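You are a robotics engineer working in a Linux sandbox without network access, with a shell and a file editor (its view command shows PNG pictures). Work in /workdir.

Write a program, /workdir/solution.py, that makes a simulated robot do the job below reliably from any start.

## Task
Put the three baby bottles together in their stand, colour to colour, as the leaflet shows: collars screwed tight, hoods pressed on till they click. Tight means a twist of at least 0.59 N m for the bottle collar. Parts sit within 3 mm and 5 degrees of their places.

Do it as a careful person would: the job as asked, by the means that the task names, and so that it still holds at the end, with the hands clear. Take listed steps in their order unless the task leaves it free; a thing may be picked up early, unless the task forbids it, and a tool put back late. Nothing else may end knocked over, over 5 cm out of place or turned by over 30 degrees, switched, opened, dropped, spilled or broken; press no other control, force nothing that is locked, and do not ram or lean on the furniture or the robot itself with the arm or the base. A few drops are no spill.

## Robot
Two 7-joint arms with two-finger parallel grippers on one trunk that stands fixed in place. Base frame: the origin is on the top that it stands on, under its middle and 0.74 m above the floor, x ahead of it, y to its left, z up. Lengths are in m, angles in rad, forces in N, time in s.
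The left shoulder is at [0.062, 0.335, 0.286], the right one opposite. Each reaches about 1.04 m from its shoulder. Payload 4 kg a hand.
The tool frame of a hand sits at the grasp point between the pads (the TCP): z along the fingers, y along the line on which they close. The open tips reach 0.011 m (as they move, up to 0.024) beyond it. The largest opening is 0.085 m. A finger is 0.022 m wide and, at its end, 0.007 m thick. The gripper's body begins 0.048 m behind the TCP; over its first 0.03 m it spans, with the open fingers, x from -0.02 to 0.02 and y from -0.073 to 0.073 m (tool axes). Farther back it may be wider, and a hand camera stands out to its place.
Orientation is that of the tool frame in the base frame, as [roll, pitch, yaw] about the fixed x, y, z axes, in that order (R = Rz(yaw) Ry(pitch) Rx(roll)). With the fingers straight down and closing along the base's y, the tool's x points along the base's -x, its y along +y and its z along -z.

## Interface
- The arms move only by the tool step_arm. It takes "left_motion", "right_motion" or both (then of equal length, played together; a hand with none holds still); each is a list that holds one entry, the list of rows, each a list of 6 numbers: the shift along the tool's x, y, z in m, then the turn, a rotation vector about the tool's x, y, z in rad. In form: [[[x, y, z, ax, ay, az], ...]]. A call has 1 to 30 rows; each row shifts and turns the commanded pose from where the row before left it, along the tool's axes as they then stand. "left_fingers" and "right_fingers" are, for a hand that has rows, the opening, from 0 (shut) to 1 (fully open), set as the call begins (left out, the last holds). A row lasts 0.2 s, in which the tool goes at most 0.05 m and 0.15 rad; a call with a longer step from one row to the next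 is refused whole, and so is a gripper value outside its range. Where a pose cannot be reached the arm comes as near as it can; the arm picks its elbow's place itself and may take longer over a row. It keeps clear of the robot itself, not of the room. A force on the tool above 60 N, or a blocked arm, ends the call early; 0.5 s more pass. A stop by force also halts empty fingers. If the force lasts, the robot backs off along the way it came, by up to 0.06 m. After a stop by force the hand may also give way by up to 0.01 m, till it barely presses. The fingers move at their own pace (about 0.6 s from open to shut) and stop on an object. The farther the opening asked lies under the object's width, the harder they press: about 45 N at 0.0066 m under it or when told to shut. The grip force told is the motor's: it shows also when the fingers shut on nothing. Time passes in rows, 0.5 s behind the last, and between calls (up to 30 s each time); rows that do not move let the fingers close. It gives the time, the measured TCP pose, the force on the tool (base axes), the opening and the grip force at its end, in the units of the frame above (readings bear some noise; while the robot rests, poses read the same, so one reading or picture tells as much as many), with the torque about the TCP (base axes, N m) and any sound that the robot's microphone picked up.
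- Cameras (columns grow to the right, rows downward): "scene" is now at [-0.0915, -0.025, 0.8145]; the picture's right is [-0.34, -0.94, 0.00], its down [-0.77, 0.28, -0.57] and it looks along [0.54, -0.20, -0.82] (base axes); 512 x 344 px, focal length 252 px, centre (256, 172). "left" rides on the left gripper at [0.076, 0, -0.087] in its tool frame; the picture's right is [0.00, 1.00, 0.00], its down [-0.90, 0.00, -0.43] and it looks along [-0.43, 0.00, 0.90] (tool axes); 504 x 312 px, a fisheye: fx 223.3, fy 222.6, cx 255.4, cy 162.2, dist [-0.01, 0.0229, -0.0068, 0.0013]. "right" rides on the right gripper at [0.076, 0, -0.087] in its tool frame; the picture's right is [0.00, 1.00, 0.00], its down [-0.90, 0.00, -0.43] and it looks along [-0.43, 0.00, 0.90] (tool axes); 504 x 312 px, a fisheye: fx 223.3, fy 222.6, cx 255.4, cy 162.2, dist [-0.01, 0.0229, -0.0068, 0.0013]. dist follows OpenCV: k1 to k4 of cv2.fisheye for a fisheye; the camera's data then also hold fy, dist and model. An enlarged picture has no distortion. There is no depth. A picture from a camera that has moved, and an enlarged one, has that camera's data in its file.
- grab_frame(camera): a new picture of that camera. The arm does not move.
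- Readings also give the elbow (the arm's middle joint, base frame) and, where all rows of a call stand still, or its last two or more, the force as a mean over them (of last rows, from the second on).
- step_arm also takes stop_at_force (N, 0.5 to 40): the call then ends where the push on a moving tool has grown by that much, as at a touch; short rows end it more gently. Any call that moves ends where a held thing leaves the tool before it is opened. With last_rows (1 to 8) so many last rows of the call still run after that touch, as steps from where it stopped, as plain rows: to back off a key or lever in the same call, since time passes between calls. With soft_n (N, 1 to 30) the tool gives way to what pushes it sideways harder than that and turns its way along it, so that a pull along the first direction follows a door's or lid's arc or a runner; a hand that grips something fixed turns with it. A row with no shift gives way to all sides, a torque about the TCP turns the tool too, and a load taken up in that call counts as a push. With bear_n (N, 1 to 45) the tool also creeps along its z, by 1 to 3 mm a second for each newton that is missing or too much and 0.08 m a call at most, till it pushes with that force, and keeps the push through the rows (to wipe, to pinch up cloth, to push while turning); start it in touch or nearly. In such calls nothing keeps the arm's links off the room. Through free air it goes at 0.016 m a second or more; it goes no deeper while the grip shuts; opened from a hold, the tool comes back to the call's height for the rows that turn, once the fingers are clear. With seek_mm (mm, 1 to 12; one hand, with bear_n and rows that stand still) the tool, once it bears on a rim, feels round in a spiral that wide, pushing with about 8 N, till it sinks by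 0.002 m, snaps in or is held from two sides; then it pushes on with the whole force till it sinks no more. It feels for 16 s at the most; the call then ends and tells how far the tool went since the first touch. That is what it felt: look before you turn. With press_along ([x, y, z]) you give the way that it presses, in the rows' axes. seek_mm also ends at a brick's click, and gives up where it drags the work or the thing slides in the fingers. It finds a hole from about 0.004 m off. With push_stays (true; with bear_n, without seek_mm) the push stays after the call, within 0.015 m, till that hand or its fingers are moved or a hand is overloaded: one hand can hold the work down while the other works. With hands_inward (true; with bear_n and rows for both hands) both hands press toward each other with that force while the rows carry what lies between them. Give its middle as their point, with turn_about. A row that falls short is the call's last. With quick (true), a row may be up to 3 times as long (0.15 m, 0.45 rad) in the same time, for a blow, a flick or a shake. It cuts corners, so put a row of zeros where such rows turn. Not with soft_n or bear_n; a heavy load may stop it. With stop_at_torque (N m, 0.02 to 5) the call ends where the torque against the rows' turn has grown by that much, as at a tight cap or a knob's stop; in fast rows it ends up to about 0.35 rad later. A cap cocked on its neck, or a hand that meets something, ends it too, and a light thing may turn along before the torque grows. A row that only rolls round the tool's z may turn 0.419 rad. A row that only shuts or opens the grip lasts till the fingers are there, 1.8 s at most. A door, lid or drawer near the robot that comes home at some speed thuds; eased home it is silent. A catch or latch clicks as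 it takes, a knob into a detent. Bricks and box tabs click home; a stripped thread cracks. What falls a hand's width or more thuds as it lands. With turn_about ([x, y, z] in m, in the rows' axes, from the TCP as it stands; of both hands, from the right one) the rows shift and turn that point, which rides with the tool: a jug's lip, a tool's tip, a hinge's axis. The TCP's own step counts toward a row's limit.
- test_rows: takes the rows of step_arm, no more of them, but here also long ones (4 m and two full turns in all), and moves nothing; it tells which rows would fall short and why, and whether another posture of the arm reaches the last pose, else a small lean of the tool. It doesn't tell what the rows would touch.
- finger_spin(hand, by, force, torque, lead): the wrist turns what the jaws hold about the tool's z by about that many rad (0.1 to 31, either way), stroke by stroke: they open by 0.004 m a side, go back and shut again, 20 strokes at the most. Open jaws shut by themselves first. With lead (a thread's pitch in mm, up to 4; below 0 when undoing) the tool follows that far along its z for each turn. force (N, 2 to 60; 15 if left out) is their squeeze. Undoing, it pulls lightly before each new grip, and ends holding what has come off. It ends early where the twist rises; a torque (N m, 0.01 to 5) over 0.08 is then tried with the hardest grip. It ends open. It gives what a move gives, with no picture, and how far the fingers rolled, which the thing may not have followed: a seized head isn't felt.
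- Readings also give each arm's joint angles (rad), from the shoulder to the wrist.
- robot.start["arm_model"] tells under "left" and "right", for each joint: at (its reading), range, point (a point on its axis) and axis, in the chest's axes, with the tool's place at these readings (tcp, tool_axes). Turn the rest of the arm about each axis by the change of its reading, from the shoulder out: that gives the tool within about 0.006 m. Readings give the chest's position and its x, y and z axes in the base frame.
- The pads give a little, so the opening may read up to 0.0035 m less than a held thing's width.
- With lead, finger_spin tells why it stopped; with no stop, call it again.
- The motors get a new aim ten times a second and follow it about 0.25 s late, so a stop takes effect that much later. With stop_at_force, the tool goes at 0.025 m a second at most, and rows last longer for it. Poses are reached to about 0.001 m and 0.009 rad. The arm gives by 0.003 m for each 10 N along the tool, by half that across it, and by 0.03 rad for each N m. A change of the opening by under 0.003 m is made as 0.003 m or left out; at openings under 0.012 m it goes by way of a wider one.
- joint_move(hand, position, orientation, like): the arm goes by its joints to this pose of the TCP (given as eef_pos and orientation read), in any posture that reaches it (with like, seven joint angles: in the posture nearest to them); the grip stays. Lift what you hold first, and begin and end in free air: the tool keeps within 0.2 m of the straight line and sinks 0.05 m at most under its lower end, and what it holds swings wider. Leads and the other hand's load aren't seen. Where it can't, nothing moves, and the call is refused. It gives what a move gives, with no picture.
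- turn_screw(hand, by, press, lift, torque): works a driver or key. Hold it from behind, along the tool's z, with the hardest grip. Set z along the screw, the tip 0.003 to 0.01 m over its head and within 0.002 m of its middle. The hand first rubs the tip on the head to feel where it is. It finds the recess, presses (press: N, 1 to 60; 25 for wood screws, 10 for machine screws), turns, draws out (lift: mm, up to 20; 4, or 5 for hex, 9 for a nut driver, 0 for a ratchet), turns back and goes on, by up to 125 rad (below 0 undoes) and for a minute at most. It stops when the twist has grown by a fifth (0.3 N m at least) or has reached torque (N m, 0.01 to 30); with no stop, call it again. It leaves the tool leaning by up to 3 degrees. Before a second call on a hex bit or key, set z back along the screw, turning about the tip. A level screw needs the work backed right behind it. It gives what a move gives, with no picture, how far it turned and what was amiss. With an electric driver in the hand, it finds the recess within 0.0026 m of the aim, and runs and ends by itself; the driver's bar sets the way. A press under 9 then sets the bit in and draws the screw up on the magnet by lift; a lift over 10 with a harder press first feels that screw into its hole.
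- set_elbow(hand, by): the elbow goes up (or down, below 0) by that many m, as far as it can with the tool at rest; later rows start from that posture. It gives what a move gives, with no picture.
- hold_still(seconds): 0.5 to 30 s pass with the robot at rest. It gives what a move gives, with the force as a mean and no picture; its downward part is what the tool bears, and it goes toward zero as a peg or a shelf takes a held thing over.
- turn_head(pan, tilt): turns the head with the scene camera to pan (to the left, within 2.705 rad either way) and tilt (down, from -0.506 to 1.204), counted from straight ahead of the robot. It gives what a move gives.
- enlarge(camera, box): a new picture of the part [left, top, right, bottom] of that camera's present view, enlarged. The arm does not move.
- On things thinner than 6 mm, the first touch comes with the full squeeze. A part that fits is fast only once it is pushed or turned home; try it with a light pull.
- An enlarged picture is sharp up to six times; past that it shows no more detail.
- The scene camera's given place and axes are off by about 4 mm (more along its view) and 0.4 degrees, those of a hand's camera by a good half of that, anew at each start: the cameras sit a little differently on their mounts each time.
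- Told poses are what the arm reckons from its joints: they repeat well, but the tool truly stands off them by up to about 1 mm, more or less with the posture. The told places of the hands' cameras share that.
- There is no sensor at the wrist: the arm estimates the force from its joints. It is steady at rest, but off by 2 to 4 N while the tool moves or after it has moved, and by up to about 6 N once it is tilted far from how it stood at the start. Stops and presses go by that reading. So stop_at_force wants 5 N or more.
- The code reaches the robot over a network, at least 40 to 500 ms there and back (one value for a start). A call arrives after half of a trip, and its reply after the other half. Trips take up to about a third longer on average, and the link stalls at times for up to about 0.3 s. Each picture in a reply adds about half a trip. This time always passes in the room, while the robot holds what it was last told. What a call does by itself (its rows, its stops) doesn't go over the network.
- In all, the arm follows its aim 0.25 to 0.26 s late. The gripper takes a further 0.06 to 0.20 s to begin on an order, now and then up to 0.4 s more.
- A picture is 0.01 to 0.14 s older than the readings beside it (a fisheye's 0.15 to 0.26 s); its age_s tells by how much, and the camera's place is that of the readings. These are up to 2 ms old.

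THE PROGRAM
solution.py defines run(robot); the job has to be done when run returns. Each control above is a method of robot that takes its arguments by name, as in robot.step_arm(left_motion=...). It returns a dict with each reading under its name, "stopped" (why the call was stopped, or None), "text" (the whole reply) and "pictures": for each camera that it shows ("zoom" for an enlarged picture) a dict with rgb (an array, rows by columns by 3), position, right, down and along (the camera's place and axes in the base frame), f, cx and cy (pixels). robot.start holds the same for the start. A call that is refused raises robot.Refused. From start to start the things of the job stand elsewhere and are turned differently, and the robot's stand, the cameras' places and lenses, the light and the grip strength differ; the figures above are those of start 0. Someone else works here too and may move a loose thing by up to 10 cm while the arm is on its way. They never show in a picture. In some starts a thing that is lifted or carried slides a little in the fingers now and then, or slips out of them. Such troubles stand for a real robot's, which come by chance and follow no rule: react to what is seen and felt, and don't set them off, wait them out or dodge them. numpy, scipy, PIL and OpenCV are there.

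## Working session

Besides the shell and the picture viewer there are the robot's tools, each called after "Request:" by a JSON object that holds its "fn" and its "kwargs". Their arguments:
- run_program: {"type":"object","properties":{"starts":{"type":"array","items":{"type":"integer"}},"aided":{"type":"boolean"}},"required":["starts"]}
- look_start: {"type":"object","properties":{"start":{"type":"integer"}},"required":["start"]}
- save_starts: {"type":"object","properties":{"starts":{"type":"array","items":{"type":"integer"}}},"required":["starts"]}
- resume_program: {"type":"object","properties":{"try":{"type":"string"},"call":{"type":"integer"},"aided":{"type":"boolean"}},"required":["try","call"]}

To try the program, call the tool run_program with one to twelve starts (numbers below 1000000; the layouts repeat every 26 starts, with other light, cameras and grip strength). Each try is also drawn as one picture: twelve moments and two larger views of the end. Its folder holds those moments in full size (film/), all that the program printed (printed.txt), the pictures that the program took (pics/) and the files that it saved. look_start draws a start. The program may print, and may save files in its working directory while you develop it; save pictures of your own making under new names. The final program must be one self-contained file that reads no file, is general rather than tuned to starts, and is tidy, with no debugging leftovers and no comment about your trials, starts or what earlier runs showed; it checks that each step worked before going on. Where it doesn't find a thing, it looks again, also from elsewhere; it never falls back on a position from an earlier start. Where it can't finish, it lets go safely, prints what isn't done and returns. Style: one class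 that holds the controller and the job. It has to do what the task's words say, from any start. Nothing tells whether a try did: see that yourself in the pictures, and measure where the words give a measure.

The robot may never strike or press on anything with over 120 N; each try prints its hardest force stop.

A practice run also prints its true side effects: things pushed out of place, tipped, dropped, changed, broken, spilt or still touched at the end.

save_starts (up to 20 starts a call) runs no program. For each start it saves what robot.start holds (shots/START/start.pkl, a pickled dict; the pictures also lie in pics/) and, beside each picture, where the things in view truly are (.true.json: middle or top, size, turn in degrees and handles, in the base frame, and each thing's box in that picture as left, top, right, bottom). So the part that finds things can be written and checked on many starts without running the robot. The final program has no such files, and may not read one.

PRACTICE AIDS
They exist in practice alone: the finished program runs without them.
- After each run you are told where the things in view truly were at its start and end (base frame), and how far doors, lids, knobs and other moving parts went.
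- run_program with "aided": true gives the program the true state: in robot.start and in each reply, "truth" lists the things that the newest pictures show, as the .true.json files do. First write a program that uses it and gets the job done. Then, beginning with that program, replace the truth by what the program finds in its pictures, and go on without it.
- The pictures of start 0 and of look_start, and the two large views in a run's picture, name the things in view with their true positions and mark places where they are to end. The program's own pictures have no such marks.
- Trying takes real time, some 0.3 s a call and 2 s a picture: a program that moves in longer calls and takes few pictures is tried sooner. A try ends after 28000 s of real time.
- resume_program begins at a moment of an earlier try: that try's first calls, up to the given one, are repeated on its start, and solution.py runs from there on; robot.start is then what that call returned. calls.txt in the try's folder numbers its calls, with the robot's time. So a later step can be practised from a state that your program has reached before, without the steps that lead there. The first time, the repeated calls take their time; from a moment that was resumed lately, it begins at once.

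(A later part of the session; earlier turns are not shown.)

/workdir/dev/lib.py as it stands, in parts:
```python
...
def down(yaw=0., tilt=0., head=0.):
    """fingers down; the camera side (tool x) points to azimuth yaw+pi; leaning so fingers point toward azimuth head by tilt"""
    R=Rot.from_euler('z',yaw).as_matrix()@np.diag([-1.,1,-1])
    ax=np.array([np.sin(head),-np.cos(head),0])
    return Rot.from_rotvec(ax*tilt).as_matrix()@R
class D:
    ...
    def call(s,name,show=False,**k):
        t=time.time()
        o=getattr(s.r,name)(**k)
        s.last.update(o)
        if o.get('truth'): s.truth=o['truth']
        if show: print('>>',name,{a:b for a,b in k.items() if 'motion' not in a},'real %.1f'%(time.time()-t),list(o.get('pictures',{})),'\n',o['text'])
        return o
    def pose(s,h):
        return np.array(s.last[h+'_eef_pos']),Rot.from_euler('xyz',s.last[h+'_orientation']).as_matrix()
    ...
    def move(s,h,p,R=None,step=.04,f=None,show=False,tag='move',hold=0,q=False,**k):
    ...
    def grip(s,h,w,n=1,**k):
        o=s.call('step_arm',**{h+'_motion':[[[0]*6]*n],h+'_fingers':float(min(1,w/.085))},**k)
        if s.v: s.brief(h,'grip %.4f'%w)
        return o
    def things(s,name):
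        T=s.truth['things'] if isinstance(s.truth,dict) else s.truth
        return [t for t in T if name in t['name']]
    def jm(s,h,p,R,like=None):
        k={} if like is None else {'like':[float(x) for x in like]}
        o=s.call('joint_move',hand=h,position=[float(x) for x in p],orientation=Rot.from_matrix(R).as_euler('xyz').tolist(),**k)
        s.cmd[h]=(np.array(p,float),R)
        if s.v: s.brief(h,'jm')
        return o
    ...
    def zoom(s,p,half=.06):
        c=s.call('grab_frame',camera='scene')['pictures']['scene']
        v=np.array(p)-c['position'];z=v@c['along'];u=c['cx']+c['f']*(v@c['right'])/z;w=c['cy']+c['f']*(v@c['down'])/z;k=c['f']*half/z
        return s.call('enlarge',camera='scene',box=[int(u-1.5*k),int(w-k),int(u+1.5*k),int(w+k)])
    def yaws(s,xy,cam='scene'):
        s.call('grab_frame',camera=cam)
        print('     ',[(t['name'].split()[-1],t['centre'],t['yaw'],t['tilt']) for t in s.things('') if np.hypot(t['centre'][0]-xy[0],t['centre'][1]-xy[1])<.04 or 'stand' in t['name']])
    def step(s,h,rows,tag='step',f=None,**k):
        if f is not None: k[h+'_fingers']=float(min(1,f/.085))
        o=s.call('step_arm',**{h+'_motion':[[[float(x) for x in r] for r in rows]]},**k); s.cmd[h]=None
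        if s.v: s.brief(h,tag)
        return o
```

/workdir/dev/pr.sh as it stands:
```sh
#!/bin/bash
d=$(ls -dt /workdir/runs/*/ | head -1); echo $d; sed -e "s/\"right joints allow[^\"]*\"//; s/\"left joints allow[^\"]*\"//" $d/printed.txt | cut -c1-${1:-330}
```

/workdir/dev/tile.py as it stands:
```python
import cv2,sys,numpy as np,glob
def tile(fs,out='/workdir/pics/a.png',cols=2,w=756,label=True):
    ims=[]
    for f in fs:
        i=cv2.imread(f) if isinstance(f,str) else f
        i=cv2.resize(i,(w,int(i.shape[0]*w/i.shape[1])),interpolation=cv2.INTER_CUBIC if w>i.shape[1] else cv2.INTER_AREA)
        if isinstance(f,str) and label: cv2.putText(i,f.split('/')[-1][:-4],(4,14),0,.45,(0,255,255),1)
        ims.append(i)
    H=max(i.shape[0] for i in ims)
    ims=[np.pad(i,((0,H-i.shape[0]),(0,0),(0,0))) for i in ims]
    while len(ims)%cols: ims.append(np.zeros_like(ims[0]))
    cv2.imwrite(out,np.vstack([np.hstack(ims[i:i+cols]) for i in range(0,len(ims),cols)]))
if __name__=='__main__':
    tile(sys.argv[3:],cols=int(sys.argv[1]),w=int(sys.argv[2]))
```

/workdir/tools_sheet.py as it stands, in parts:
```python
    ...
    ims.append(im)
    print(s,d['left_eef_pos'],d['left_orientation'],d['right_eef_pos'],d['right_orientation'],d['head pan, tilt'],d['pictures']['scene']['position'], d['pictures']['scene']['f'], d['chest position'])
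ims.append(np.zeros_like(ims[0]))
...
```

```bash
cd /workdir; cat > solution.py <<'E'
import sys; sys.path.insert(0,'/workdir/dev')
from lib import *
def run(robot):
    d=D(robot); h='right'
    d.call('hold_still',seconds=.5)
    H=[.463,-.131]
    for k in range(4):
        d.move(h,H+[.130],down(-0.0),f=.06,hold=3,q=1)
        d.v=False; d.grip(h,0); d.step(h,[[0]*6]*3,bear_n=40); d.v=True
        for i in range(4):
            o=d.step(h,[[0,0,0,0,0,.1]]*8,bear_n=40,stop_at_torque=.8); d.yaws(H,h)
            if o['stopped']: break
        d.grip(h,.06)
        if o['stopped']: break
    d.zoom(H+[.08])
E
```

```text
(no output)
```

Request:
{"fn": "resume_program", "kwargs": {"try": "006_start8", "call": 56, "aided": true}}

```text
start 8: the program ran to its end; ended at 97 s after 21 calls; force stops 1, the hardest at 67 N; side effects: none; picture: runs/008_start8/film.png
truly, at the start (base frame, m): bottle stand middle [0.544, -0.131, 0.017], turned -180.0 degrees; baby bottle middle [0.754, -0.026, 0.055], turned 44.0 degrees; bottle teat middle [0.28, -0.138, 0.021], turned -137.0 degrees; baby bottle middle [0.757, -0.188, 0.055], turned 26.0 degrees; bottle teat middle [0.664, -0.234, 0.021], turned -78.0 degrees; baby bottle middle [0.473, -0.244, 0.055], turned -42.0 degrees; bottle teat middle [0.608, -0.02, 0.021], turned 81.0 degrees; bottle collar middle [0.186, -0.22, 0.009], turned -47.0 degrees; bottle hood middle [0.264, -0.225, 0.022], turned 168.0 degrees; bottle collar middle [0.192, -0.135, 0.009], turned -129.0 degrees; bottle hood middle [0.115, -0.115, 0.022], turned 9.0 degrees; bottle collar middle [0.499, -0.031, 0.009], turned 115.0 degrees; bottle hood middle [0.251, 0.086, 0.022], turned -86.0 degrees; bottle leaflet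 middle [0.517, 0.161, 0.133], turned -4.0 degrees
truly, at the end (base frame, m): bottle stand middle [0.546, -0.131, 0.017], turned -179.0 degrees; baby bottle middle [0.754, -0.026, 0.055], turned 44.0 degrees; bottle teat middle [0.464, -0.132, 0.13], turned -158.0 degrees; baby bottle middle [0.757, -0.188, 0.055], turned 26.0 degrees; bottle teat middle [0.664, -0.234, 0.021], turned -78.0 degrees; baby bottle middle [0.464, -0.132, 0.061], turned -59.0 degrees; bottle teat middle [0.608, -0.02, 0.021], turned 81.0 degrees; bottle collar middle [0.186, -0.22, 0.009], turned -47.0 degrees; bottle hood middle [0.264, -0.225, 0.022], turned 168.0 degrees; bottle collar middle [0.192, -0.135, 0.009], turned -129.0 degrees; bottle hood middle [0.115, -0.115, 0.022], turned 9.0 degrees; bottle collar middle [0.464, -0.132, 0.115], turned 176.0 degrees; bottle hood middle [0.251, 0.086, 0.022], turned -86.0 degrees; bottle leaflet middle [0.517, 0.161, 0.133], turned -4.0 degrees
step right t 74.3 p [0.4649, -0.1314, 0.1273] o [-3.138, 0.009, 2.341] F [-6.6, -6.2, 35.5] T [-0.07, 0.37, 0.21] w 0.0472 gf 46.9 
      [('stand', [0.544, -0.131, 0.017], -180.0, 0), ('teat', [0.464, -0.129, 0.129], -142.0, 1), ('bottle', [0.464, -0.131, 0.06], -42.0, 1), ('collar', [0.464, -0.13, 0.117], -11.0, 1)]
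step right t 76.6 p [0.4637, -0.1315, 0.1241] o [3.138, 0.002, 1.544] F [-7.7, -5.8, 38.8] T [-0.13, 0.87, 0.16] w 0.0464 gf 44.1 
      [('stand', [0.544, -0.131, 0.017], -180.0, 0), ('teat', [0.464, -0.13, 0.129], -143.0, 1), ('bottle', [0.464, -0.131, 0.06], -43.0, 1), ('collar', [0.464, -0.13, 0.116], -59.0, 1)]
step right t 79.0 p [0.4648, -0.1308, 0.1237] o [3.136, -0.005, 0.747] F [-10.5, -6.7, 39.8] T [0.17, 0.1, 0.1] w 0.0464 gf 43.5 
      [('stand', [0.544, -0.131, 0.017], -180.0, 0), ('teat', [0.466, -0.129, 0.13], -143.0, 2), ('bottle', [0.464, -0.131, 0.061], -43.0, 2), ('collar', [0.466, -0.13, 0.116], -106.0, 2)]
step right t 81.3 p [0.4651, -0.1306, 0.1226] o [3.136, -0.014, -0.058] F [-8.2, -4.1, 41.9] T [-0.3, 0.46, 0.13] w 0.0464 gf 43.0 
      [('stand', [0.544, -0.131, 0.017], -180.0, 0), ('teat', [0.466, -0.129, 0.13], -143.0, 2), ('bottle', [0.464, -0.131, 0.061], -43.0, 2), ('collar', [0.466, -0.13, 0.116], -152.0, 2)]
grip 0.0600 right t 83.4 p [0.4649, -0.1306, 0.1231] o [3.136, -0.012, -0.059] F [1.6, -1.3, 1.2] T [0.16, 0.28, 0.12] w 0.0601 gf 0.0 
step right t 95.4 p [0.4704, -0.1365, 0.1125] o [-3.138, 0.002, 2.548] F [1.4, -5.1, 2.7] T [0.15, 0.0, 0.18] w 0.0461 gf 48.0 ['right hand out of reach, approached as far as the arm can: row 7 (row 7: joint 6, 7 at its end (1 is at the shoulder); short by 0.0 m and 0.087 rad)', 'stops so far: 1, the hardest at 67 N', 'stopped in row 8 (right hand): the force on the tool passed its limit at 67 N (the readings are from after the stop); the commanded pose is now the measured one']
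      [('stand', [0.546, -0.131, 0.017], -179.0, 0), ('teat', [0.472, -0.137, 0.131], -158.0, 4), ('bottle', [0.467, -0.134, 0.062], -59.0, 4), ('collar', [0.47, -0.136, 0.117], 176.0, 4)]
grip 0.0600 right t 97.0 p [0.4698, -0.1363, 0.1117] o [3.135, -0.009, 2.55] F [0.9, -1.6, 0.5] T [0.23, 0.16, 0.18] w 0.0601 gf 0.0 ['stops so far: 1, the hardest at 67 N']
```

```bash
cd /workdir; dev/pr.sh | sed -e "s/('stand', //; s/('teat'[^)]*)//"
```

```text
/workdir/runs/008_start8/
step right t 74.3 p [0.4649, -0.1314, 0.1273] o [-3.138, 0.009, 2.341] F [-6.6, -6.2, 35.5] T [-0.07, 0.37, 0.21] w 0.0472 gf 46.9 
      [[0.544, -0.131, 0.017], -180.0, 0), , ('bottle', [0.464, -0.131, 0.06], -42.0, 1), ('collar', [0.464, -0.13, 0.117], -11.0, 1)]
step right t 76.6 p [0.4637, -0.1315, 0.1241] o [3.138, 0.002, 1.544] F [-7.7, -5.8, 38.8] T [-0.13, 0.87, 0.16] w 0.0464 gf 44.1 
      [[0.544, -0.131, 0.017], -180.0, 0), , ('bottle', [0.464, -0.131, 0.06], -43.0, 1), ('collar', [0.464, -0.13, 0.116], -59.0, 1)]
step right t 79.0 p [0.4648, -0.1308, 0.1237] o [3.136, -0.005, 0.747] F [-10.5, -6.7, 39.8] T [0.17, 0.1, 0.1] w 0.0464 gf 43.5 
      [[0.544, -0.131, 0.017], -180.0, 0), , ('bottle', [0.464, -0.131, 0.061], -43.0, 2), ('collar', [0.466, -0.13, 0.116], -106.0, 2)]
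step right t 81.3 p [0.4651, -0.1306, 0.1226] o [3.136, -0.014, -0.058] F [-8.2, -4.1, 41.9] T [-0.3, 0.46, 0.13] w 0.0464 gf 43.0 
      [[0.544, -0.131, 0.017], -180.0, 0), , ('bottle', [0.464, -0.131, 0.061], -43.0, 2), ('collar', [0.466, -0.13, 0.116], -152.0, 2)]
grip 0.0600 right t 83.4 p [0.4649, -0.1306, 0.1231] o [3.136, -0.012, -0.059] F [1.6, -1.3, 1.2] T [0.16, 0.28, 0.12] w 0.0601 gf 0.0 
step right t 95.4 p [0.4704, -0.1365, 0.1125] o [-3.138, 0.002, 2.548] F [1.4, -5.1, 2.7] T [0.15, 0.0, 0.18] w 0.0461 gf 48.0 ['right hand out of reach, approached as far as the arm can: row 7 (row 7: joint 6, 7 at its end (1 is at the shoulder); short by 0.0 m and 0.087 rad)', 'stops so far: 1, the hardest at 67 N', 'stopped i
      [[0.546, -0.131, 0.017], -179.0, 0), , ('bottle', [0.467, -0.134, 0.062], -59.0, 4), ('collar', [0.47, -0.136, 0.117], 176.0, 4)]
grip 0.0600 right t 97.0 p [0.4698, -0.1363, 0.1117] o [3.135, -0.009, 2.55] F [0.9, -1.6, 0.5] T [0.23, 0.16, 0.18] w 0.0601 gf 0.0 ['stops so far: 1, the hardest at 67 N']
```

```bash
cd /workdir; grep -n . runs/008_start8/calls.txt | sed -n 57,80p | tr '\n' ';' ; cat > solution.py <<'E'
import sys; sys.path.insert(0,'/workdir/dev')
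from lib import *
def run(robot):
    d=D(robot); h='right'
    d.call('hold_still',seconds=.5)
    H=[.463,-.131]
    for k in range(4):
        d.v=False
        d.step(h,[[0,0,0,0,0,-.4]]*8,f=.06)
        d.move(h,H+[.128],f=.06,hold=3,q=1)
        d.grip(h,0); d.step(h,[[0]*6]*3,bear_n=30); d.v=True
        for i in range(4):
            o=d.step(h,[[0,0,0,0,0,.1]]*8,bear_n=30,stop_at_torque=.8); d.yaws(H,h)
            if o['stopped']: break
        d.grip(h,.06)
        if o['stopped']: break
    d.zoom(H+[.08])
E
```

```text
57:57 63.5 s hold_still;58:58 69.1 s step_arm;59:59 70.8 s step_arm;60:60 72.0 s step_arm;61:61 74.3 s step_arm;62:62 74.3 s grab_frame;63:63 76.6 s step_arm;64:64 76.7 s grab_frame;65:65 79.0 s step_arm;66:66 79.1 s grab_frame;67:67 81.3 s step_arm;68:68 81.4 s grab_frame;69:69 83.4 s step_arm;70:70 89.2 s step_arm;71:71 90.9 s step_arm;72:72 92.2 s step_arm;73:73 95.4 s step_arm;74:74 95.5 s grab_frame;75:75 97.0 s step_arm;76:76 97.1 s grab_frame;77:77 97.3 s enlarge;
```

Request:
{"fn": "resume_program", "kwargs": {"try": "008_start8", "call": 69, "aided": true}}

```text
start 8: the program ran to its end; ended at 164 s after 55 calls; force stops 0; side effects: none; picture: runs/009_start8/film.png
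truly, at the start (base frame, m): bottle stand middle [0.544, -0.131, 0.017], turned -180.0 degrees; baby bottle middle [0.754, -0.026, 0.055], turned 44.0 degrees; bottle teat middle [0.28, -0.138, 0.021], turned -137.0 degrees; baby bottle middle [0.757, -0.188, 0.055], turned 26.0 degrees; bottle teat middle [0.664, -0.234, 0.021], turned -78.0 degrees; baby bottle middle [0.473, -0.244, 0.055], turned -42.0 degrees; bottle teat middle [0.608, -0.02, 0.021], turned 81.0 degrees; bottle collar middle [0.186, -0.22, 0.009], turned -47.0 degrees; bottle hood middle [0.264, -0.225, 0.022], turned 168.0 degrees; bottle collar middle [0.192, -0.135, 0.009], turned -129.0 degrees; bottle hood middle [0.115, -0.115, 0.022], turned 9.0 degrees; bottle collar middle [0.499, -0.031, 0.009], turned 115.0 degrees; bottle hood middle [0.251, 0.086, 0.022], turned -86.0 degrees; bottle leaflet middle [0.517, 0.161, 0.133], turned -4.0 degrees
truly, at the end (base frame, m): bottle stand middle [0.545, -0.131, 0.017], turned -180.0 degrees; baby bottle middle [0.754, -0.026, 0.055], turned 44.0 degrees; bottle teat middle [0.463, -0.13, 0.129], turned -135.0 degrees; baby bottle middle [0.757, -0.188, 0.055], turned 26.0 degrees; bottle teat middle [0.664, -0.234, 0.021], turned -78.0 degrees; baby bottle middle [0.463, -0.131, 0.061], turned -42.0 degrees; bottle teat middle [0.608, -0.02, 0.021], turned 81.0 degrees; bottle collar middle [0.186, -0.22, 0.009], turned -47.0 degrees; bottle hood middle [0.264, -0.225, 0.022], turned 168.0 degrees; bottle collar middle [0.192, -0.135, 0.009], turned -129.0 degrees; bottle hood middle [0.115, -0.115, 0.022], turned 9.0 degrees; bottle collar middle [0.463, -0.131, 0.111], turned -152.0 degrees; bottle hood middle [0.251, 0.086, 0.022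], turned -86.0 degrees; bottle leaflet middle [0.517, 0.161, 0.133], turned -4.0 degrees
, 0)]
step right t 135.2 p [0.4634, -0.1313, 0.1266] o [3.138, 0.009, 1.555] F [-4.5, -8.3, 29.6] T [0.06, 0.32, 0.49] w 0.0464 gf 45.0 
      [('stand', [0.545, -0.131, 0.017], -180.0, 0), ('teat', [0.464, -0.129, 0.13], 135.0, 1), ('bottle', [0.463, -0.13, 0.061], -133.0, 1), ('collar', [0.463, -0.129, 0.112], 119.0, 1)]
step right t 138.3 p [0.463, -0.1311, 0.1266] o [3.129, -0.003, 0.761] F [-5.2, -5.7, 31.8] T [-0.13, 0.41, 0.61] w 0.0464 gf 45.2 
      [('stand', [0.545, -0.131, 0.017], -180.0, 0), ('teat', [0.464, -0.129, 0.13], 90.0, 1), ('bottle', [0.463, -0.13, 0.061], -178.0, 1), ('collar', [0.464, -0.129, 0.112], 74.0, 1)]
step right t 140.8 p [0.4626, -0.1309, 0.1263] o [3.129, -0.01, -0.045] F [-5.1, -8.6, 31.9] T [-0.1, 0.57, 0.49] w 0.0464 gf 44.8 
      [('stand', [0.545, -0.131, 0.017], -180.0, 0), ('teat', [0.464, -0.131, 0.13], 44.0, 1), ('bottle', [0.463, -0.13, 0.061], 137.0, 1), ('collar', [0.464, -0.13, 0.112], 28.0, 1)]
grip 0.0600 right t 142.4 p [0.4624, -0.1307, 0.1263] o [3.128, -0.012, -0.049] F [0.9, -0.2, -0.3] T [0.06, 0.14, 0.06] w 0.0605 gf 0.1 
step right t 153.2 p [0.4627, -0.1315, 0.1263] o [-3.14, 0.008, 2.354] F [-1.5, -7.3, 30.6] T [-0.08, 0.85, 0.53] w 0.0464 gf 47.4 
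      [('stand', [0.545, -0.131, 0.017], -180.0, 0), ('teat', [0.462, -0.131, 0.129], 2.0, 0), ('bottle', [0.462, -0.131, 0.06], 95.0, 0), ('collar', [0.462, -0.131, 0.111], -15.0, 0)]
step right t 155.5 p [0.463, -0.1311, 0.1264] o [3.14, 0.009, 1.557] F [-4.6, -5.9, 30.2] T [-0.23, 0.18, 0.46] w 0.0464 gf 46.9 
      [('stand', [0.545, -0.131, 0.017], -180.0, 0), ('teat', [0.463, -0.13, 0.129], -44.0, 0), ('bottle', [0.462, -0.13, 0.061], 49.0, 0), ('collar', [0.463, -0.13, 0.111], -60.0, 0)]
step right t 158.3 p [0.4626, -0.131, 0.1263] o [3.131, 0.0, 0.754] F [-3.1, -6.5, 28.3] T [-0.08, 0.41, 0.47] w 0.0464 gf 47.6 
      [('stand', [0.545, -0.131, 0.017], -180.0, 0), ('teat', [0.463, -0.13, 0.13], -90.0, 0), ('bottle', [0.462, -0.13, 0.061], 4.0, 0), ('collar', [0.463, -0.13, 0.111], -106.0, 0)]
step right t 161.8 p [0.4626, -0.1312, 0.1261] o [3.129, -0.011, -0.042] F [-4.6, -7.0, 29.0] T [0.09, 0.32, 0.45] w 0.0464 gf 47.6 
      [('stand', [0.545, -0.131, 0.017], -180.0, 0), ('teat', [0.463, -0.13, 0.129], -135.0, 0), ('bottle', [0.463, -0.13, 0.06], -41.0, 0), ('collar', [0.463, -0.13, 0.111], -152.0, 0)]
grip 0.0600 right t 163.4 p [0.4625, -0.1312, 0.1262] o [3.128, -0.01, -0.047] F [-0.4, -2.5, 0.2] T [0.33, -0.05, 0.02] w 0.0605 gf 0.0
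```

```bash
cd /workdir; dev/pr.sh | sed -e "s/('stand', //; s/('teat'[^)]*)//" | head -30
```

```text
/workdir/runs/009_start8/
step right t 94.2 p [0.4637, -0.1307, 0.1271] o [-3.14, 0.016, 2.344] F [-2.4, -6.1, 31.0] T [-0.21, 0.46, 0.13] w 0.0464 gf 47.4 
      [[0.544, -0.131, 0.017], -180.0, 0), , ('bottle', [0.463, -0.13, 0.06], -44.0, 1), ('collar', [0.463, -0.13, 0.115], 162.0, 1)]
step right t 96.5 p [0.4635, -0.1311, 0.1265] o [3.136, 0.007, 1.541] F [-2.0, -5.2, 31.0] T [-0.33, 0.58, 0.23] w 0.0464 gf 47.7 
      [[0.544, -0.131, 0.017], -180.0, 0), , ('bottle', [0.463, -0.131, 0.06], -45.0, 1), ('collar', [0.463, -0.13, 0.114], 116.0, 0)]
step right t 98.9 p [0.4635, -0.1311, 0.126] o [3.133, -0.002, 0.742] F [-3.5, -4.4, 30.0] T [-0.47, 0.51, 0.1] w 0.0464 gf 47.7 
      [[0.545, -0.131, 0.017], -180.0, 0), , ('bottle', [0.463, -0.131, 0.06], -45.0, 1), ('collar', [0.464, -0.13, 0.114], 70.0, 1)]
step right t 101.2 p [0.4632, -0.1313, 0.1256] o [3.129, -0.012, -0.054] F [-4.4, -7.4, 29.8] T [-0.2, 0.51, 0.15] w 0.0464 gf 47.7 
      [[0.545, -0.131, 0.017], -180.0, 0), , ('bottle', [0.463, -0.131, 0.06], -46.0, 1), ('collar', [0.464, -0.131, 0.113], 25.0, 1)]
grip 0.0600 right t 103.2 p [0.463, -0.1314, 0.126] o [3.129, -0.012, -0.054] F [1.1, -2.6, 0.3] T [0.41, 0.09, 0.15] w 0.0605 gf 0.1 
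step right t 113.2 p [0.4636, -0.131, 0.1269] o [-3.138, 0.007, 2.342] F [-4.5, -4.8, 27.3] T [0.01, 0.3, 0.16] w 0.0468 gf 47.5 
      [[0.545, -0.131, 0.017], -180.0, 0), , ('bottle', [0.463, -0.131, 0.06], -47.0, 1), ('collar', [0.463, -0.13, 0.113], -20.0, 0)]
step right t 115.6 p [0.4635, -0.1307, 0.1259] o [3.133, 0.004, 1.543] F [-3.3, -4.6, 30.6] T [0.06, 0.31, 0.16] w 0.0468 gf 47.2 
      [[0.545, -0.131, 0.017], -180.0, 0), , ('bottle', [0.463, -0.131, 0.06], -48.0, 1), ('collar', [0.464, -0.13, 0.112], -66.0, 1)]
step right t 117.9 p [0.4638, -0.1306, 0.1253] o [3.131, -0.007, 0.745] F [-3.5, -6.3, 32.7] T [0.13, 0.25, 0.14] w 0.0468 gf 46.3 
      [[0.545, -0.131, 0.017], -180.0, 0), , ('bottle', [0.463, -0.13, 0.06], -49.0, 1), ('collar', [0.464, -0.13, 0.112], -111.0, 1)]
step right t 120.4 p [0.4635, -0.131, 0.1242] o [3.135, -0.014, -0.051] F [-4.7, -5.7, 29.5] T [0.06, 0.32, 0.24] w 0.0464 gf 45.0 
      [[0.545, -0.131, 0.017], -180.0, 0), , ('bottle', [0.463, -0.13, 0.061], -51.0, 0), ('collar', [0.463, -0.13, 0.112], -155.0, 0)]
grip 0.0600 right t 122.1 p [0.4635, -0.1309, 0.1242] o [3.133, -0.014, -0.056] F [1.2, 0.2, 0.7] T [0.01, 0.26, 0.07] w 0.0605 gf 0.1 
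step right t 132.8 p [0.4638, -0.1316, 0.1267] o [-3.14, 0.009, 2.356] F [-5.0, -11.6, 32.6] T [0.24, 0.42, 0.56] w 0.0461 gf 45.1 
      [[0.545, -0.131, 0.017], -180.0, 0), , ('bottle', [0.462, -0.13, 0.061], -88.0, 0), ('collar', [0.463, -0.13, 0.111], 165.0, 0)]
step right t 135.2 p [0.4634, -0.1313, 0.1266] o [3.138, 0.009, 1.555] F [-4.5, -8.3, 29.6] T [0.06, 0.32, 0.49] w 0.0464 gf 45.0 
      [[0.545, -0.131, 0.017], -180.0, 0), , ('bottle', [0.463, -0.13, 0.061], -133.0, 1), ('collar', [0.463, -0.129, 0.112], 119.0, 1)]
step right t 138.3 p [0.463, -0.1311, 0.1266] o [3.129, -0.003, 0.761] F [-5.2, -5.7, 31.8] T [-0.13, 0.41, 0.61] w 0.0464 gf 45.2 
      [[0.545, -0.131, 0.017], -180.0, 0), , ('bottle', [0.463, -0.13, 0.061], -178.0, 1), ('collar', [0.464, -0.129, 0.112], 74.0, 1)]
step right t 140.8 p [0.4626, -0.1309, 0.1263] o [3.129, -0.01, -0.045] F [-5.1, -8.6, 31.9] T [-0.1, 0.57, 0.49] w 0.0464 gf 44.8 
      [[0.545, -0.131, 0.017], -180.0, 0), , ('bottle', [0.463, -0.13, 0.061], 137.0, 1), ('collar', [0.464, -0.13, 0.112], 28.0, 1)]
grip 0.0600 right t 142.4 p [0.4624, -0.1307, 0.1263] o [3.128, -0.012, -0.049] F [0.9, -0.2, -0.3] T [0.06, 0.14, 0.06] w 0.0605 gf 0.1 
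step right t 153.2 p [0.4627, -0.1315, 0.1263] o [-3.14, 0.008, 2.354] F [-1.5, -7.3, 30.6] T [-0.08, 0.85, 0.53] w 0.0464 gf 47.4 
      [[0.545, -0.131, 0.017], -180.0, 0), , ('bottle', [0.462, -0.131, 0.06], 95.0, 0), ('collar', [0.462, -0.131, 0.111], -15.0, 0)]
```

```bash
cd /workdir; grep -n . runs/009_start8/calls.txt | grep -E ' (122\.1|142\.4) ' ; cat > solution.py <<'E'
import sys; sys.path.insert(0,'/workdir/dev')
from lib import *
def run(robot):
    d=D(robot); h='right'
    d.call('hold_still',seconds=.5)
    H=[.463,-.131]
    d.v=False
    d.step(h,[[0,0,0,0,0,-.4]]*8,f=.06)
    d.move(h,H+[.128],down(0),f=.06,hold=3,q=1)
    d.v=True; d.grip(h,0); d.step(h,[[0]*6]*3,bear_n=35)
    d.step(h,[[0,0,0,0,0,.05]]*8,bear_n=35); d.yaws(H,h)
    for i in range(7):
        p,R=d.pose(h)
        w=R.T@np.array([0,np.radians(1),0])
        d.step(h,[[0,0,0,*(w/2)]]*2,bear_n=35,turn_about=[0,0,.107],tag='lean%d'%(i+1))
        o=d.step(h,[[0,0,0,0,0,.04]]*6,bear_n=35,stop_at_torque=1.2); d.yaws(H,h)
        if o['stopped']: break
    d.zoom(H+[.08])
    d.grip(h,.06); d.yaws(H,h)
E
```

```text
96:96 122.1 s step_arm
109:109 142.4 s step_arm
```

Request:
{"fn": "resume_program", "kwargs": {"try": "009_start8", "call": 96, "aided": true}}

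```text
start 8: the program ran to its end; ended at 161 s after 32 calls; force stops 0; side effects: fb collar green is still touched; picture: runs/010_start8/film.png
truly, at the start (base frame, m): bottle stand middle [0.544, -0.131, 0.017], turned -180.0 degrees; baby bottle middle [0.754, -0.026, 0.055], turned 44.0 degrees; bottle teat middle [0.28, -0.138, 0.021], turned -137.0 degrees; baby bottle middle [0.757, -0.188, 0.055], turned 26.0 degrees; bottle teat middle [0.664, -0.234, 0.021], turned -78.0 degrees; baby bottle middle [0.473, -0.244, 0.055], turned -42.0 degrees; bottle teat middle [0.608, -0.02, 0.021], turned 81.0 degrees; bottle collar middle [0.186, -0.22, 0.009], turned -47.0 degrees; bottle hood middle [0.264, -0.225, 0.022], turned 168.0 degrees; bottle collar middle [0.192, -0.135, 0.009], turned -129.0 degrees; bottle hood middle [0.115, -0.115, 0.022], turned 9.0 degrees; bottle collar middle [0.499, -0.031, 0.009], turned 115.0 degrees; bottle hood middle [0.251, 0.086, 0.022], turned -86.0 degrees; bottle leaflet middle [0.517, 0.161, 0.133], turned -4.0 degrees
truly, at the end (base frame, m): bottle stand middle [0.545, -0.131, 0.017], turned -180.0 degrees; baby bottle middle [0.754, -0.026, 0.055], turned 44.0 degrees; bottle teat middle [0.463, -0.132, 0.13], turned 120.0 degrees; baby bottle middle [0.757, -0.188, 0.055], turned 26.0 degrees; bottle teat middle [0.664, -0.234, 0.021], turned -78.0 degrees; baby bottle middle [0.462, -0.131, 0.061], turned -146.0 degrees; bottle teat middle [0.608, -0.02, 0.021], turned 81.0 degrees; bottle collar middle [0.186, -0.22, 0.009], turned -47.0 degrees; bottle hood middle [0.264, -0.225, 0.022], turned 168.0 degrees; bottle collar middle [0.192, -0.135, 0.009], turned -129.0 degrees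; bottle hood middle [0.115, -0.115, 0.022], turned 9.0 degrees; bottle collar middle [0.463, -0.131, 0.112], turned 102.0 degrees; bottle hood middle [0.251, 0.086, 0.022], turned -86.0 degrees; bottle leaflet middle [0.517, 0.161, 0.133], turned -4.0 degrees
 T [-0.04, 0.39, 0.3] w 0.0464 gf 45.5 
step right t 143.4 p [0.4672, -0.1303, 0.1256] o [-3.088, -0.016, 2.049] F [-7.6, -8.2, 35.5] T [0.07, 0.44, 0.72] w 0.0464 gf 45.4 
      [('stand', [0.545, -0.131, 0.017], -180.0, 0), ('teat', [0.466, -0.128, 0.13], 166.0, 2), ('bottle', [0.464, -0.129, 0.061], -101.0, 2), ('collar', [0.466, -0.128, 0.112], 149.0, 2)]
lean4 right t 144.5 p [0.4685, -0.1309, 0.1257] o [-3.079, -0.024, 2.031] F [-7.0, -7.6, 33.1] T [0.01, 0.36, 0.26] w 0.0464 gf 45.4 
step right t 147.2 p [0.4686, -0.1305, 0.1258] o [-3.072, -0.012, 1.81] F [-6.1, -7.4, 34.5] T [0.09, 0.51, 0.61] w 0.0464 gf 45.5 
      [('stand', [0.545, -0.131, 0.017], -180.0, 0), ('teat', [0.468, -0.128, 0.13], 152.0, 3), ('bottle', [0.464, -0.13, 0.062], -114.0, 3), ('collar', [0.467, -0.128, 0.112], 135.0, 3)]
lean5 right t 148.3 p [0.4709, -0.1303, 0.1262] o [-3.054, -0.012, 1.796] F [-8.7, -7.1, 36.9] T [-0.1, 0.28, 0.32] w 0.0464 gf 45.6 
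step right t 150.5 p [0.4705, -0.13, 0.126] o [-3.055, 0.002, 1.573] F [-9.2, -7.7, 37.6] T [0.29, 0.32, 0.8] w 0.0464 gf 45.9 
      [('stand', [0.545, -0.131, 0.017], -180.0, 0), ('teat', [0.471, -0.127, 0.131], 139.0, 5), ('bottle', [0.465, -0.129, 0.062], -127.0, 5), ('collar', [0.469, -0.128, 0.113], 122.0, 5)]
lean6 right t 151.7 p [0.4714, -0.1301, 0.1261] o [-3.044, 0.005, 1.557] F [-8.5, -6.4, 35.5] T [0.08, 0.26, 0.18] w 0.0468 gf 45.8 
step right t 154.7 p [0.473, -0.1292, 0.1262] o [-3.037, 0.023, 1.339] F [-7.2, -3.3, 35.9] T [-0.12, 0.42, 0.75] w 0.0468 gf 46.0 
      [('stand', [0.545, -0.131, 0.017], -180.0, 0), ('teat', [0.474, -0.126, 0.131], 127.0, 7), ('bottle', [0.467, -0.129, 0.063], -140.0, 7), ('collar', [0.472, -0.127, 0.113], 109.0, 7)]
lean7 right t 155.8 p [0.474, -0.1292, 0.1264] o [-3.03, 0.028, 1.327] F [-8.4, -4.1, 36.0] T [-0.15, 0.28, 0.41] w 0.0468 gf 45.9 
step right t 158.4 p [0.4736, -0.1287, 0.1217] o [-3.042, 0.05, 1.096] F [-7.6, -4.4, 31.5] T [0.08, 0.19, 0.79] w 0.0475 gf 47.7 
      [('stand', [0.545, -0.131, 0.017], -180.0, 0), ('teat', [0.475, -0.127, 0.131], 122.0, 7), ('bottle', [0.467, -0.13, 0.063], -144.0, 7), ('collar', [0.473, -0.128, 0.113], 103.0, 7)]
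grip 0.0600 right t 160.7 p [0.4725, -0.129, 0.1221] o [-3.046, 0.045, 1.091] F [1.3, -2.0, -0.3] T [0.33, 0.32, 0.04] w 0.0601 gf 0.1 
      [('stand', [0.545, -0.131, 0.017], -180.0, 0), ('teat', [0.463, -0.132, 0.13], 120.0, 1), ('bottle', [0.462, -0.131, 0.061], -146.0, 1), ('collar', [0.463, -0.131, 0.112], 102.0, 1)]
```

```bash
cd /workdir; dev/pr.sh | sed -e "s/('stand', //; s/('teat'[^)]*)//; s/right t//" | head -30
```

```text
/workdir/runs/010_start8/
grip 0.0000  129.5 p [0.4628, -0.1305, 0.1281] o [-3.137, 0.0, 3.14] F [0.9, -0.5, 0.2] T [0.01, 0.14, 0.1] w 0.0472 gf 47.7 
step  130.7 p [0.4631, -0.1303, 0.1279] o [-3.136, 0.009, 3.14] F [-3.1, -5.6, 33.8] T [-0.07, 0.21, 0.0] w 0.0472 gf 48.4 
step  132.9 p [0.4634, -0.1313, 0.1257] o [-3.131, 0.01, 2.761] F [-3.7, -11.1, 35.3] T [0.34, 0.36, 0.59] w 0.0464 gf 44.9 
      [[0.545, -0.131, 0.017], -180.0, 0), , ('bottle', [0.462, -0.131, 0.06], -63.0, 0), ('collar', [0.462, -0.13, 0.111], -171.0, 0)]
lean1  134.1 p [0.4646, -0.1311, 0.1259] o [-3.126, 0.003, 2.749] F [-4.9, -10.4, 35.8] T [0.01, 0.24, 0.37] w 0.0464 gf 45.1 
step  136.3 p [0.4643, -0.1316, 0.1254] o [-3.128, -0.008, 2.524] F [-4.2, -5.8, 36.0] T [-0.46, 0.37, 0.66] w 0.0464 gf 45.8 
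      [[0.545, -0.131, 0.017], -180.0, 0), , ('bottle', [0.462, -0.13, 0.061], -76.0, 0), ('collar', [0.463, -0.13, 0.111], 176.0, 0)]
lean2  137.4 p [0.4662, -0.1308, 0.1255] o [-3.116, -0.023, 2.51] F [-7.3, -8.4, 36.4] T [-0.19, 0.25, 0.26] w 0.0464 gf 45.4 
step  140.0 p [0.4659, -0.1311, 0.1253] o [-3.108, -0.019, 2.286] F [-7.8, -8.3, 34.8] T [-0.27, 0.29, 0.65] w 0.0464 gf 45.0 
      [[0.545, -0.131, 0.017], -180.0, 0), , ('bottle', [0.463, -0.13, 0.061], -88.0, 1), ('collar', [0.464, -0.129, 0.112], 162.0, 1)]
lean3  141.2 p [0.4673, -0.1312, 0.1255] o [-3.098, -0.026, 2.276] F [-7.5, -9.2, 38.2] T [-0.04, 0.39, 0.3] w 0.0464 gf 45.5 
step  143.4 p [0.4672, -0.1303, 0.1256] o [-3.088, -0.016, 2.049] F [-7.6, -8.2, 35.5] T [0.07, 0.44, 0.72] w 0.0464 gf 45.4 
      [[0.545, -0.131, 0.017], -180.0, 0), , ('bottle', [0.464, -0.129, 0.061], -101.0, 2), ('collar', [0.466, -0.128, 0.112], 149.0, 2)]
lean4  144.5 p [0.4685, -0.1309, 0.1257] o [-3.079, -0.024, 2.031] F [-7.0, -7.6, 33.1] T [0.01, 0.36, 0.26] w 0.0464 gf 45.4 
step  147.2 p [0.4686, -0.1305, 0.1258] o [-3.072, -0.012, 1.81] F [-6.1, -7.4, 34.5] T [0.09, 0.51, 0.61] w 0.0464 gf 45.5 
      [[0.545, -0.131, 0.017], -180.0, 0), , ('bottle', [0.464, -0.13, 0.062], -114.0, 3), ('collar', [0.467, -0.128, 0.112], 135.0, 3)]
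lean5  148.3 p [0.4709, -0.1303, 0.1262] o [-3.054, -0.012, 1.796] F [-8.7, -7.1, 36.9] T [-0.1, 0.28, 0.32] w 0.0464 gf 45.6 
step  150.5 p [0.4705, -0.13, 0.126] o [-3.055, 0.002, 1.573] F [-9.2, -7.7, 37.6] T [0.29, 0.32, 0.8] w 0.0464 gf 45.9 
      [[0.545, -0.131, 0.017], -180.0, 0), , ('bottle', [0.465, -0.129, 0.062], -127.0, 5), ('collar', [0.469, -0.128, 0.113], 122.0, 5)]
lean6  151.7 p [0.4714, -0.1301, 0.1261] o [-3.044, 0.005, 1.557] F [-8.5, -6.4, 35.5] T [0.08, 0.26, 0.18] w 0.0468 gf 45.8 
step  154.7 p [0.473, -0.1292, 0.1262] o [-3.037, 0.023, 1.339] F [-7.2, -3.3, 35.9] T [-0.12, 0.42, 0.75] w 0.0468 gf 46.0 
      [[0.545, -0.131, 0.017], -180.0, 0), , ('bottle', [0.467, -0.129, 0.063], -140.0, 7), ('collar', [0.472, -0.127, 0.113], 109.0, 7)]
lean7  155.8 p [0.474, -0.1292, 0.1264] o [-3.03, 0.028, 1.327] F [-8.4, -4.1, 36.0] T [-0.15, 0.28, 0.41] w 0.0468 gf 45.9 
step  158.4 p [0.4736, -0.1287, 0.1217] o [-3.042, 0.05, 1.096] F [-7.6, -4.4, 31.5] T [0.08, 0.19, 0.79] w 0.0475 gf 47.7 
      [[0.545, -0.131, 0.017], -180.0, 0), , ('bottle', [0.467, -0.13, 0.063], -144.0, 7), ('collar', [0.473, -0.128, 0.113], 103.0, 7)]
grip 0.0600  160.7 p [0.4725, -0.129, 0.1221] o [-3.046, 0.045, 1.091] F [1.3, -2.0, -0.3] T [0.33, 0.32, 0.04] w 0.0601 gf 0.1 
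      [[0.545, -0.131, 0.017], -180.0, 0), , ('bottle', [0.462, -0.131, 0.061], -146.0, 1), ('collar', [0.463, -0.131, 0.112], 102.0, 1)]
```

```bash
cd /workdir; cat > solution.py <<'E'
import sys; sys.path.insert(0,'/workdir/dev')
from lib import *
def run(robot):
    d=D(robot); h='right'
    d.call('hold_still',seconds=.5)
    H=[.463,-.131]
    d.v=False
    d.step(h,[[0,0,0,0,0,-.4]]*8,f=.06)
    d.move(h,H+[.128],down(0),f=.06,hold=3,q=1)
    d.grip(h,0); d.move(h,H+[.5],hold=2)
    RL=np.array([[0,0,-1.],[1,0,0],[0,-1,0]]).T
    print(np.linalg.det(RL))
    d.v=True
    d.jm('left',[H[0],H[1]+.12,.42],RL); d.call('grab_frame',camera='left'); d.call('enlarge',camera='left',box=[170,120,340,260])
    d.move('left',H+[.42],hold=3); d.grip('left',0,n=4)
    d.v=False
    def rep():
        d.call('grab_frame',camera='left'); L=d.last
        y={t['name'].split()[-1]:t['yaw'] for t in d.things('') if t['centre'][2]>.3}
        print('tool %.1f'%np.degrees(L['right_orientation'][2]),'Tz',L['right_ft_torque'][2],L['left_ft_torque'][2],'w',L['right_gripper_width'],L['right_finger_force'],y,'rel',(y['collar']-y['bottle']+180)%360-180,[l[:100] for l in L['text'].split('\n') if 'sound' in l or 'stop' in l])
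    for i in range(2): d.step(h,[[0,0,0,0,0,-.1]]*2); rep()
    for i in range(3): d.step(h,[[0,0,0,0,0,.03]]*2); rep()
    for i in range(22): d.step(h,[[0,0,0,0,0,.0175]]*2); rep()
E
```

```text
(no output)
```

Request:
{"fn": "resume_program", "kwargs": {"try": "009_start8", "call": 96, "aided": true}}

```text
start 8: the program ran to its end; ended at 181 s after 64 calls; force stops 0; side effects: fb bottle green is still touched; fb collar green is still touched; picture: runs/011_start8/film.png
truly, at the start (base frame, m): bottle stand middle [0.544, -0.131, 0.017], turned -180.0 degrees; baby bottle middle [0.754, -0.026, 0.055], turned 44.0 degrees; bottle teat middle [0.28, -0.138, 0.021], turned -137.0 degrees; baby bottle middle [0.757, -0.188, 0.055], turned 26.0 degrees; bottle teat middle [0.664, -0.234, 0.021], turned -78.0 degrees; baby bottle middle [0.473, -0.244, 0.055], turned -42.0 degrees; bottle teat middle [0.608, -0.02, 0.021], turned 81.0 degrees; bottle collar middle [0.186, -0.22, 0.009], turned -47.0 degrees; bottle hood middle [0.264, -0.225, 0.022], turned 168.0 degrees; bottle collar middle [0.192, -0.135, 0.009], turned -129.0 degrees; bottle hood middle [0.115, -0.115, 0.022], turned 9.0 degrees; bottle collar middle [0.499, -0.031, 0.009], turned 115.0 degrees; bottle hood middle [0.251, 0.086, 0.022], turned -86.0 degrees; bottle leaflet middle [0.517, 0.161, 0.133], turned -4.0 degrees
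truly, at the end (base frame, m): bottle stand middle [0.545, -0.131, 0.017], turned -180.0 degrees; baby bottle middle [0.754, -0.026, 0.055], turned 44.0 degrees; bottle teat middle [0.463, -0.127, 0.501], turned -161.0 degrees; baby bottle middle [0.757, -0.188, 0.055], turned 26.0 degrees; bottle teat middle [0.664, -0.234, 0.021], turned -78.0 degrees; baby bottle middle [0.462, -0.128, 0.432], turned -67.0 degrees; bottle teat middle [0.608, -0.02, 0.021], turned 81.0 degrees; bottle collar middle [0.186, -0.22, 0.009], turned -47.0 degrees; bottle hood middle [0.264, -0.225, 0.022], turned 168.0 degrees; bottle collar middle [0.192, -0.135, 0.009], turned -129.0 degrees; bottle hood middle [0.115, -0.115, 0.022], turned 9.0 degrees; bottle collar middle [0.463, -0.127, 0.483], turned -180.0 degrees; bottle hood middle [0.251, 0.086, 0.022], turned -86.0 degrees; bottle leaflet middle [0.517, 0.161, 0.133], turned -4.0 degrees
3 -0.46 w 0.0468 47.0 {'teat': -142.0, 'bottle': -51.0, 'collar': -138.0} rel -87.0 []
tool -167.2 Tz 0.1 -0.47 w 0.0468 47.9 {'teat': -142.0, 'bottle': -51.0, 'collar': -142.0} rel -91.0 []
tool -169.3 Tz 0.2 -0.57 w 0.0468 47.6 {'teat': -142.0, 'bottle': -51.0, 'collar': -144.0} rel -93.0 []
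tool -171.0 Tz 0.13 -0.55 w 0.0468 48.0 {'teat': -142.0, 'bottle': -51.0, 'collar': -146.0} rel -95.0 []
tool -173.0 Tz 0.08 -0.46 w 0.0468 47.3 {'teat': -142.0, 'bottle': -51.0, 'collar': -148.0} rel -97.0 []
tool -175.0 Tz 0.19 -0.54 w 0.0468 47.5 {'teat': -142.0, 'bottle': -51.0, 'collar': -150.0} rel -99.0 []
tool -177.2 Tz 0.3 -0.59 w 0.0468 47.7 {'teat': -143.0, 'bottle': -51.0, 'collar': -152.0} rel -101.0 []
tool -178.9 Tz 0.22 -0.71 w 0.0468 47.3 {'teat': -143.0, 'bottle': -51.0, 'collar': -154.0} rel -103.0 []
tool 179.3 Tz 0.52 -0.83 w 0.0468 47.8 {'teat': -143.0, 'bottle': -51.0, 'collar': -156.0} rel -105.0 []
tool 177.5 Tz 0.61 -1.08 w 0.0468 47.0 {'teat': -144.0, 'bottle': -52.0, 'collar': -157.0} rel -105.0 []
tool 175.9 Tz 0.69 -1.28 w 0.0468 47.3 {'teat': -144.0, 'bottle': -52.0, 'collar': -159.0} rel -107.0 []
tool 174.0 Tz 0.69 -1.04 w 0.0468 46.4 {'teat': -144.0, 'bottle': -52.0, 'collar': -159.0} rel -107.0 []
tool 172.1 Tz 0.79 -1.18 w 0.0464 44.6 {'teat': -145.0, 'bottle': -52.0, 'collar': -160.0} rel -108.0 []
tool 168.9 Tz 0.89 -1.39 w 0.0464 44.4 {'teat': -146.0, 'bottle': -54.0, 'collar': -162.0} rel -108.0 []
tool 166.6 Tz 0.86 -1.41 w 0.0464 44.9 {'teat': -148.0, 'bottle': -56.0, 'collar': -165.0} rel -109.0 []
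tool 164.6 Tz 0.76 -1.3 w 0.0464 44.4 {'teat': -150.0, 'bottle': -57.0, 'collar': -167.0} rel -110.0 []
tool 162.6 Tz 0.69 -1.19 w 0.0464 44.6 {'teat': -152.0, 'bottle': -59.0, 'collar': -169.0} rel -110.0 []
tool 160.5 Tz 0.53 -0.85 w 0.0464 44.6 {'teat': -154.0, 'bottle': -61.0, 'collar': -171.0} rel -110.0 []
tool 158.7 Tz 0.79 -1.22 w 0.0464 44.7 {'teat': -156.0, 'bottle': -63.0, 'collar': -173.0} rel -110.0 []
tool 157.3 Tz 0.95 -1.46 w 0.0464 44.7 {'teat': -157.0, 'bottle': -64.0, 'collar': -174.0} rel -110.0 []
tool 155.4 Tz 0.99 -1.58 w 0.0461 44.5 {'teat': -158.0, 'bottle': -65.0, 'collar': -175.0} rel -110.0 []
tool 153.3 Tz 1.17 -1.69 w 0.0461 45.0 {'teat': -159.0, 'bottle': -66.0, 'collar': -177.0} rel -111.0 []
tool 151.5 Tz 1.32 -1.76 w 0.0464 44.6 {'teat': -160.0, 'bottle': -66.0, 'collar': -178.0} rel -112.0 []
tool 149.9 Tz 1.47 -1.72 w 0.0464 44.8 {'teat': -161.0, 'bottle': -67.0, 'collar': -180.0} rel -113.0 []
```

```bash
cd /workdir; dev/pr.sh | head -22;  d=$(ls -dt runs/*/ | head -1); python3 dev/tile.py 2 600 $d/pics/*zoom.png $d/film/11*
```

```text
/workdir/runs/011_start8/
1.0
jm left t 146.0 p [0.4627, -0.011, 0.42] o [1.464, 1.567, -0.101] F [-2.5, 1.0, -1.3] T [0.07, 0.25, -0.27] w 0.0853 gf 0.1 
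move [ 0.463 -0.131  0.42 ] left t 148.1 p [0.4626, -0.1307, 0.4201] o [-2.393, 1.571, 2.318] F [-1.2, 0.4, -0.5] T [0.14, 0.25, -0.43] w 0.0853 gf 0.0 
grip 0.0000 left t 149.9 p [0.4634, -0.1309, 0.4201] o [-2.792, 1.57, 1.918] F [-1.4, 0.6, -0.5] T [0.12, 0.16, -0.48] w 0.0497 gf 47.4 
tool -168.5 Tz -0.07 -0.45 w 0.0468 47.6 {'teat': -142.0, 'bottle': -51.0, 'collar': -144.0} rel -93.0 []
tool -157.2 Tz -0.01 -0.37 w 0.0468 47.7 {'teat': -142.0, 'bottle': -51.0, 'collar': -132.0} rel -81.0 []
tool -160.3 Tz 0.15 -0.51 w 0.0468 47.4 {'teat': -142.0, 'bottle': -51.0, 'collar': -135.0} rel -84.0 []
tool -163.5 Tz 0.03 -0.46 w 0.0468 47.0 {'teat': -142.0, 'bottle': -51.0, 'collar': -138.0} rel -87.0 []
tool -167.2 Tz 0.1 -0.47 w 0.0468 47.9 {'teat': -142.0, 'bottle': -51.0, 'collar': -142.0} rel -91.0 []
tool -169.3 Tz 0.2 -0.57 w 0.0468 47.6 {'teat': -142.0, 'bottle': -51.0, 'collar': -144.0} rel -93.0 []
tool -171.0 Tz 0.13 -0.55 w 0.0468 48.0 {'teat': -142.0, 'bottle': -51.0, 'collar': -146.0} rel -95.0 []
tool -173.0 Tz 0.08 -0.46 w 0.0468 47.3 {'teat': -142.0, 'bottle': -51.0, 'collar': -148.0} rel -97.0 []
tool -175.0 Tz 0.19 -0.54 w 0.0468 47.5 {'teat': -142.0, 'bottle': -51.0, 'collar': -150.0} rel -99.0 []
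tool -177.2 Tz 0.3 -0.59 w 0.0468 47.7 {'teat': -143.0, 'bottle': -51.0, 'collar': -152.0} rel -101.0 []
tool -178.9 Tz 0.22 -0.71 w 0.0468 47.3 {'teat': -143.0, 'bottle': -51.0, 'collar': -154.0} rel -103.0 []
tool 179.3 Tz 0.52 -0.83 w 0.0468 47.8 {'teat': -143.0, 'bottle': -51.0, 'collar': -156.0} rel -105.0 []
tool 177.5 Tz 0.61 -1.08 w 0.0468 47.0 {'teat': -144.0, 'bottle': -52.0, 'collar': -157.0} rel -105.0 []
tool 175.9 Tz 0.69 -1.28 w 0.0468 47.3 {'teat': -144.0, 'bottle': -52.0, 'collar': -159.0} rel -107.0 []
tool 174.0 Tz 0.69 -1.04 w 0.0468 46.4 {'teat': -144.0, 'bottle': -52.0, 'collar': -159.0} rel -107.0 []
```

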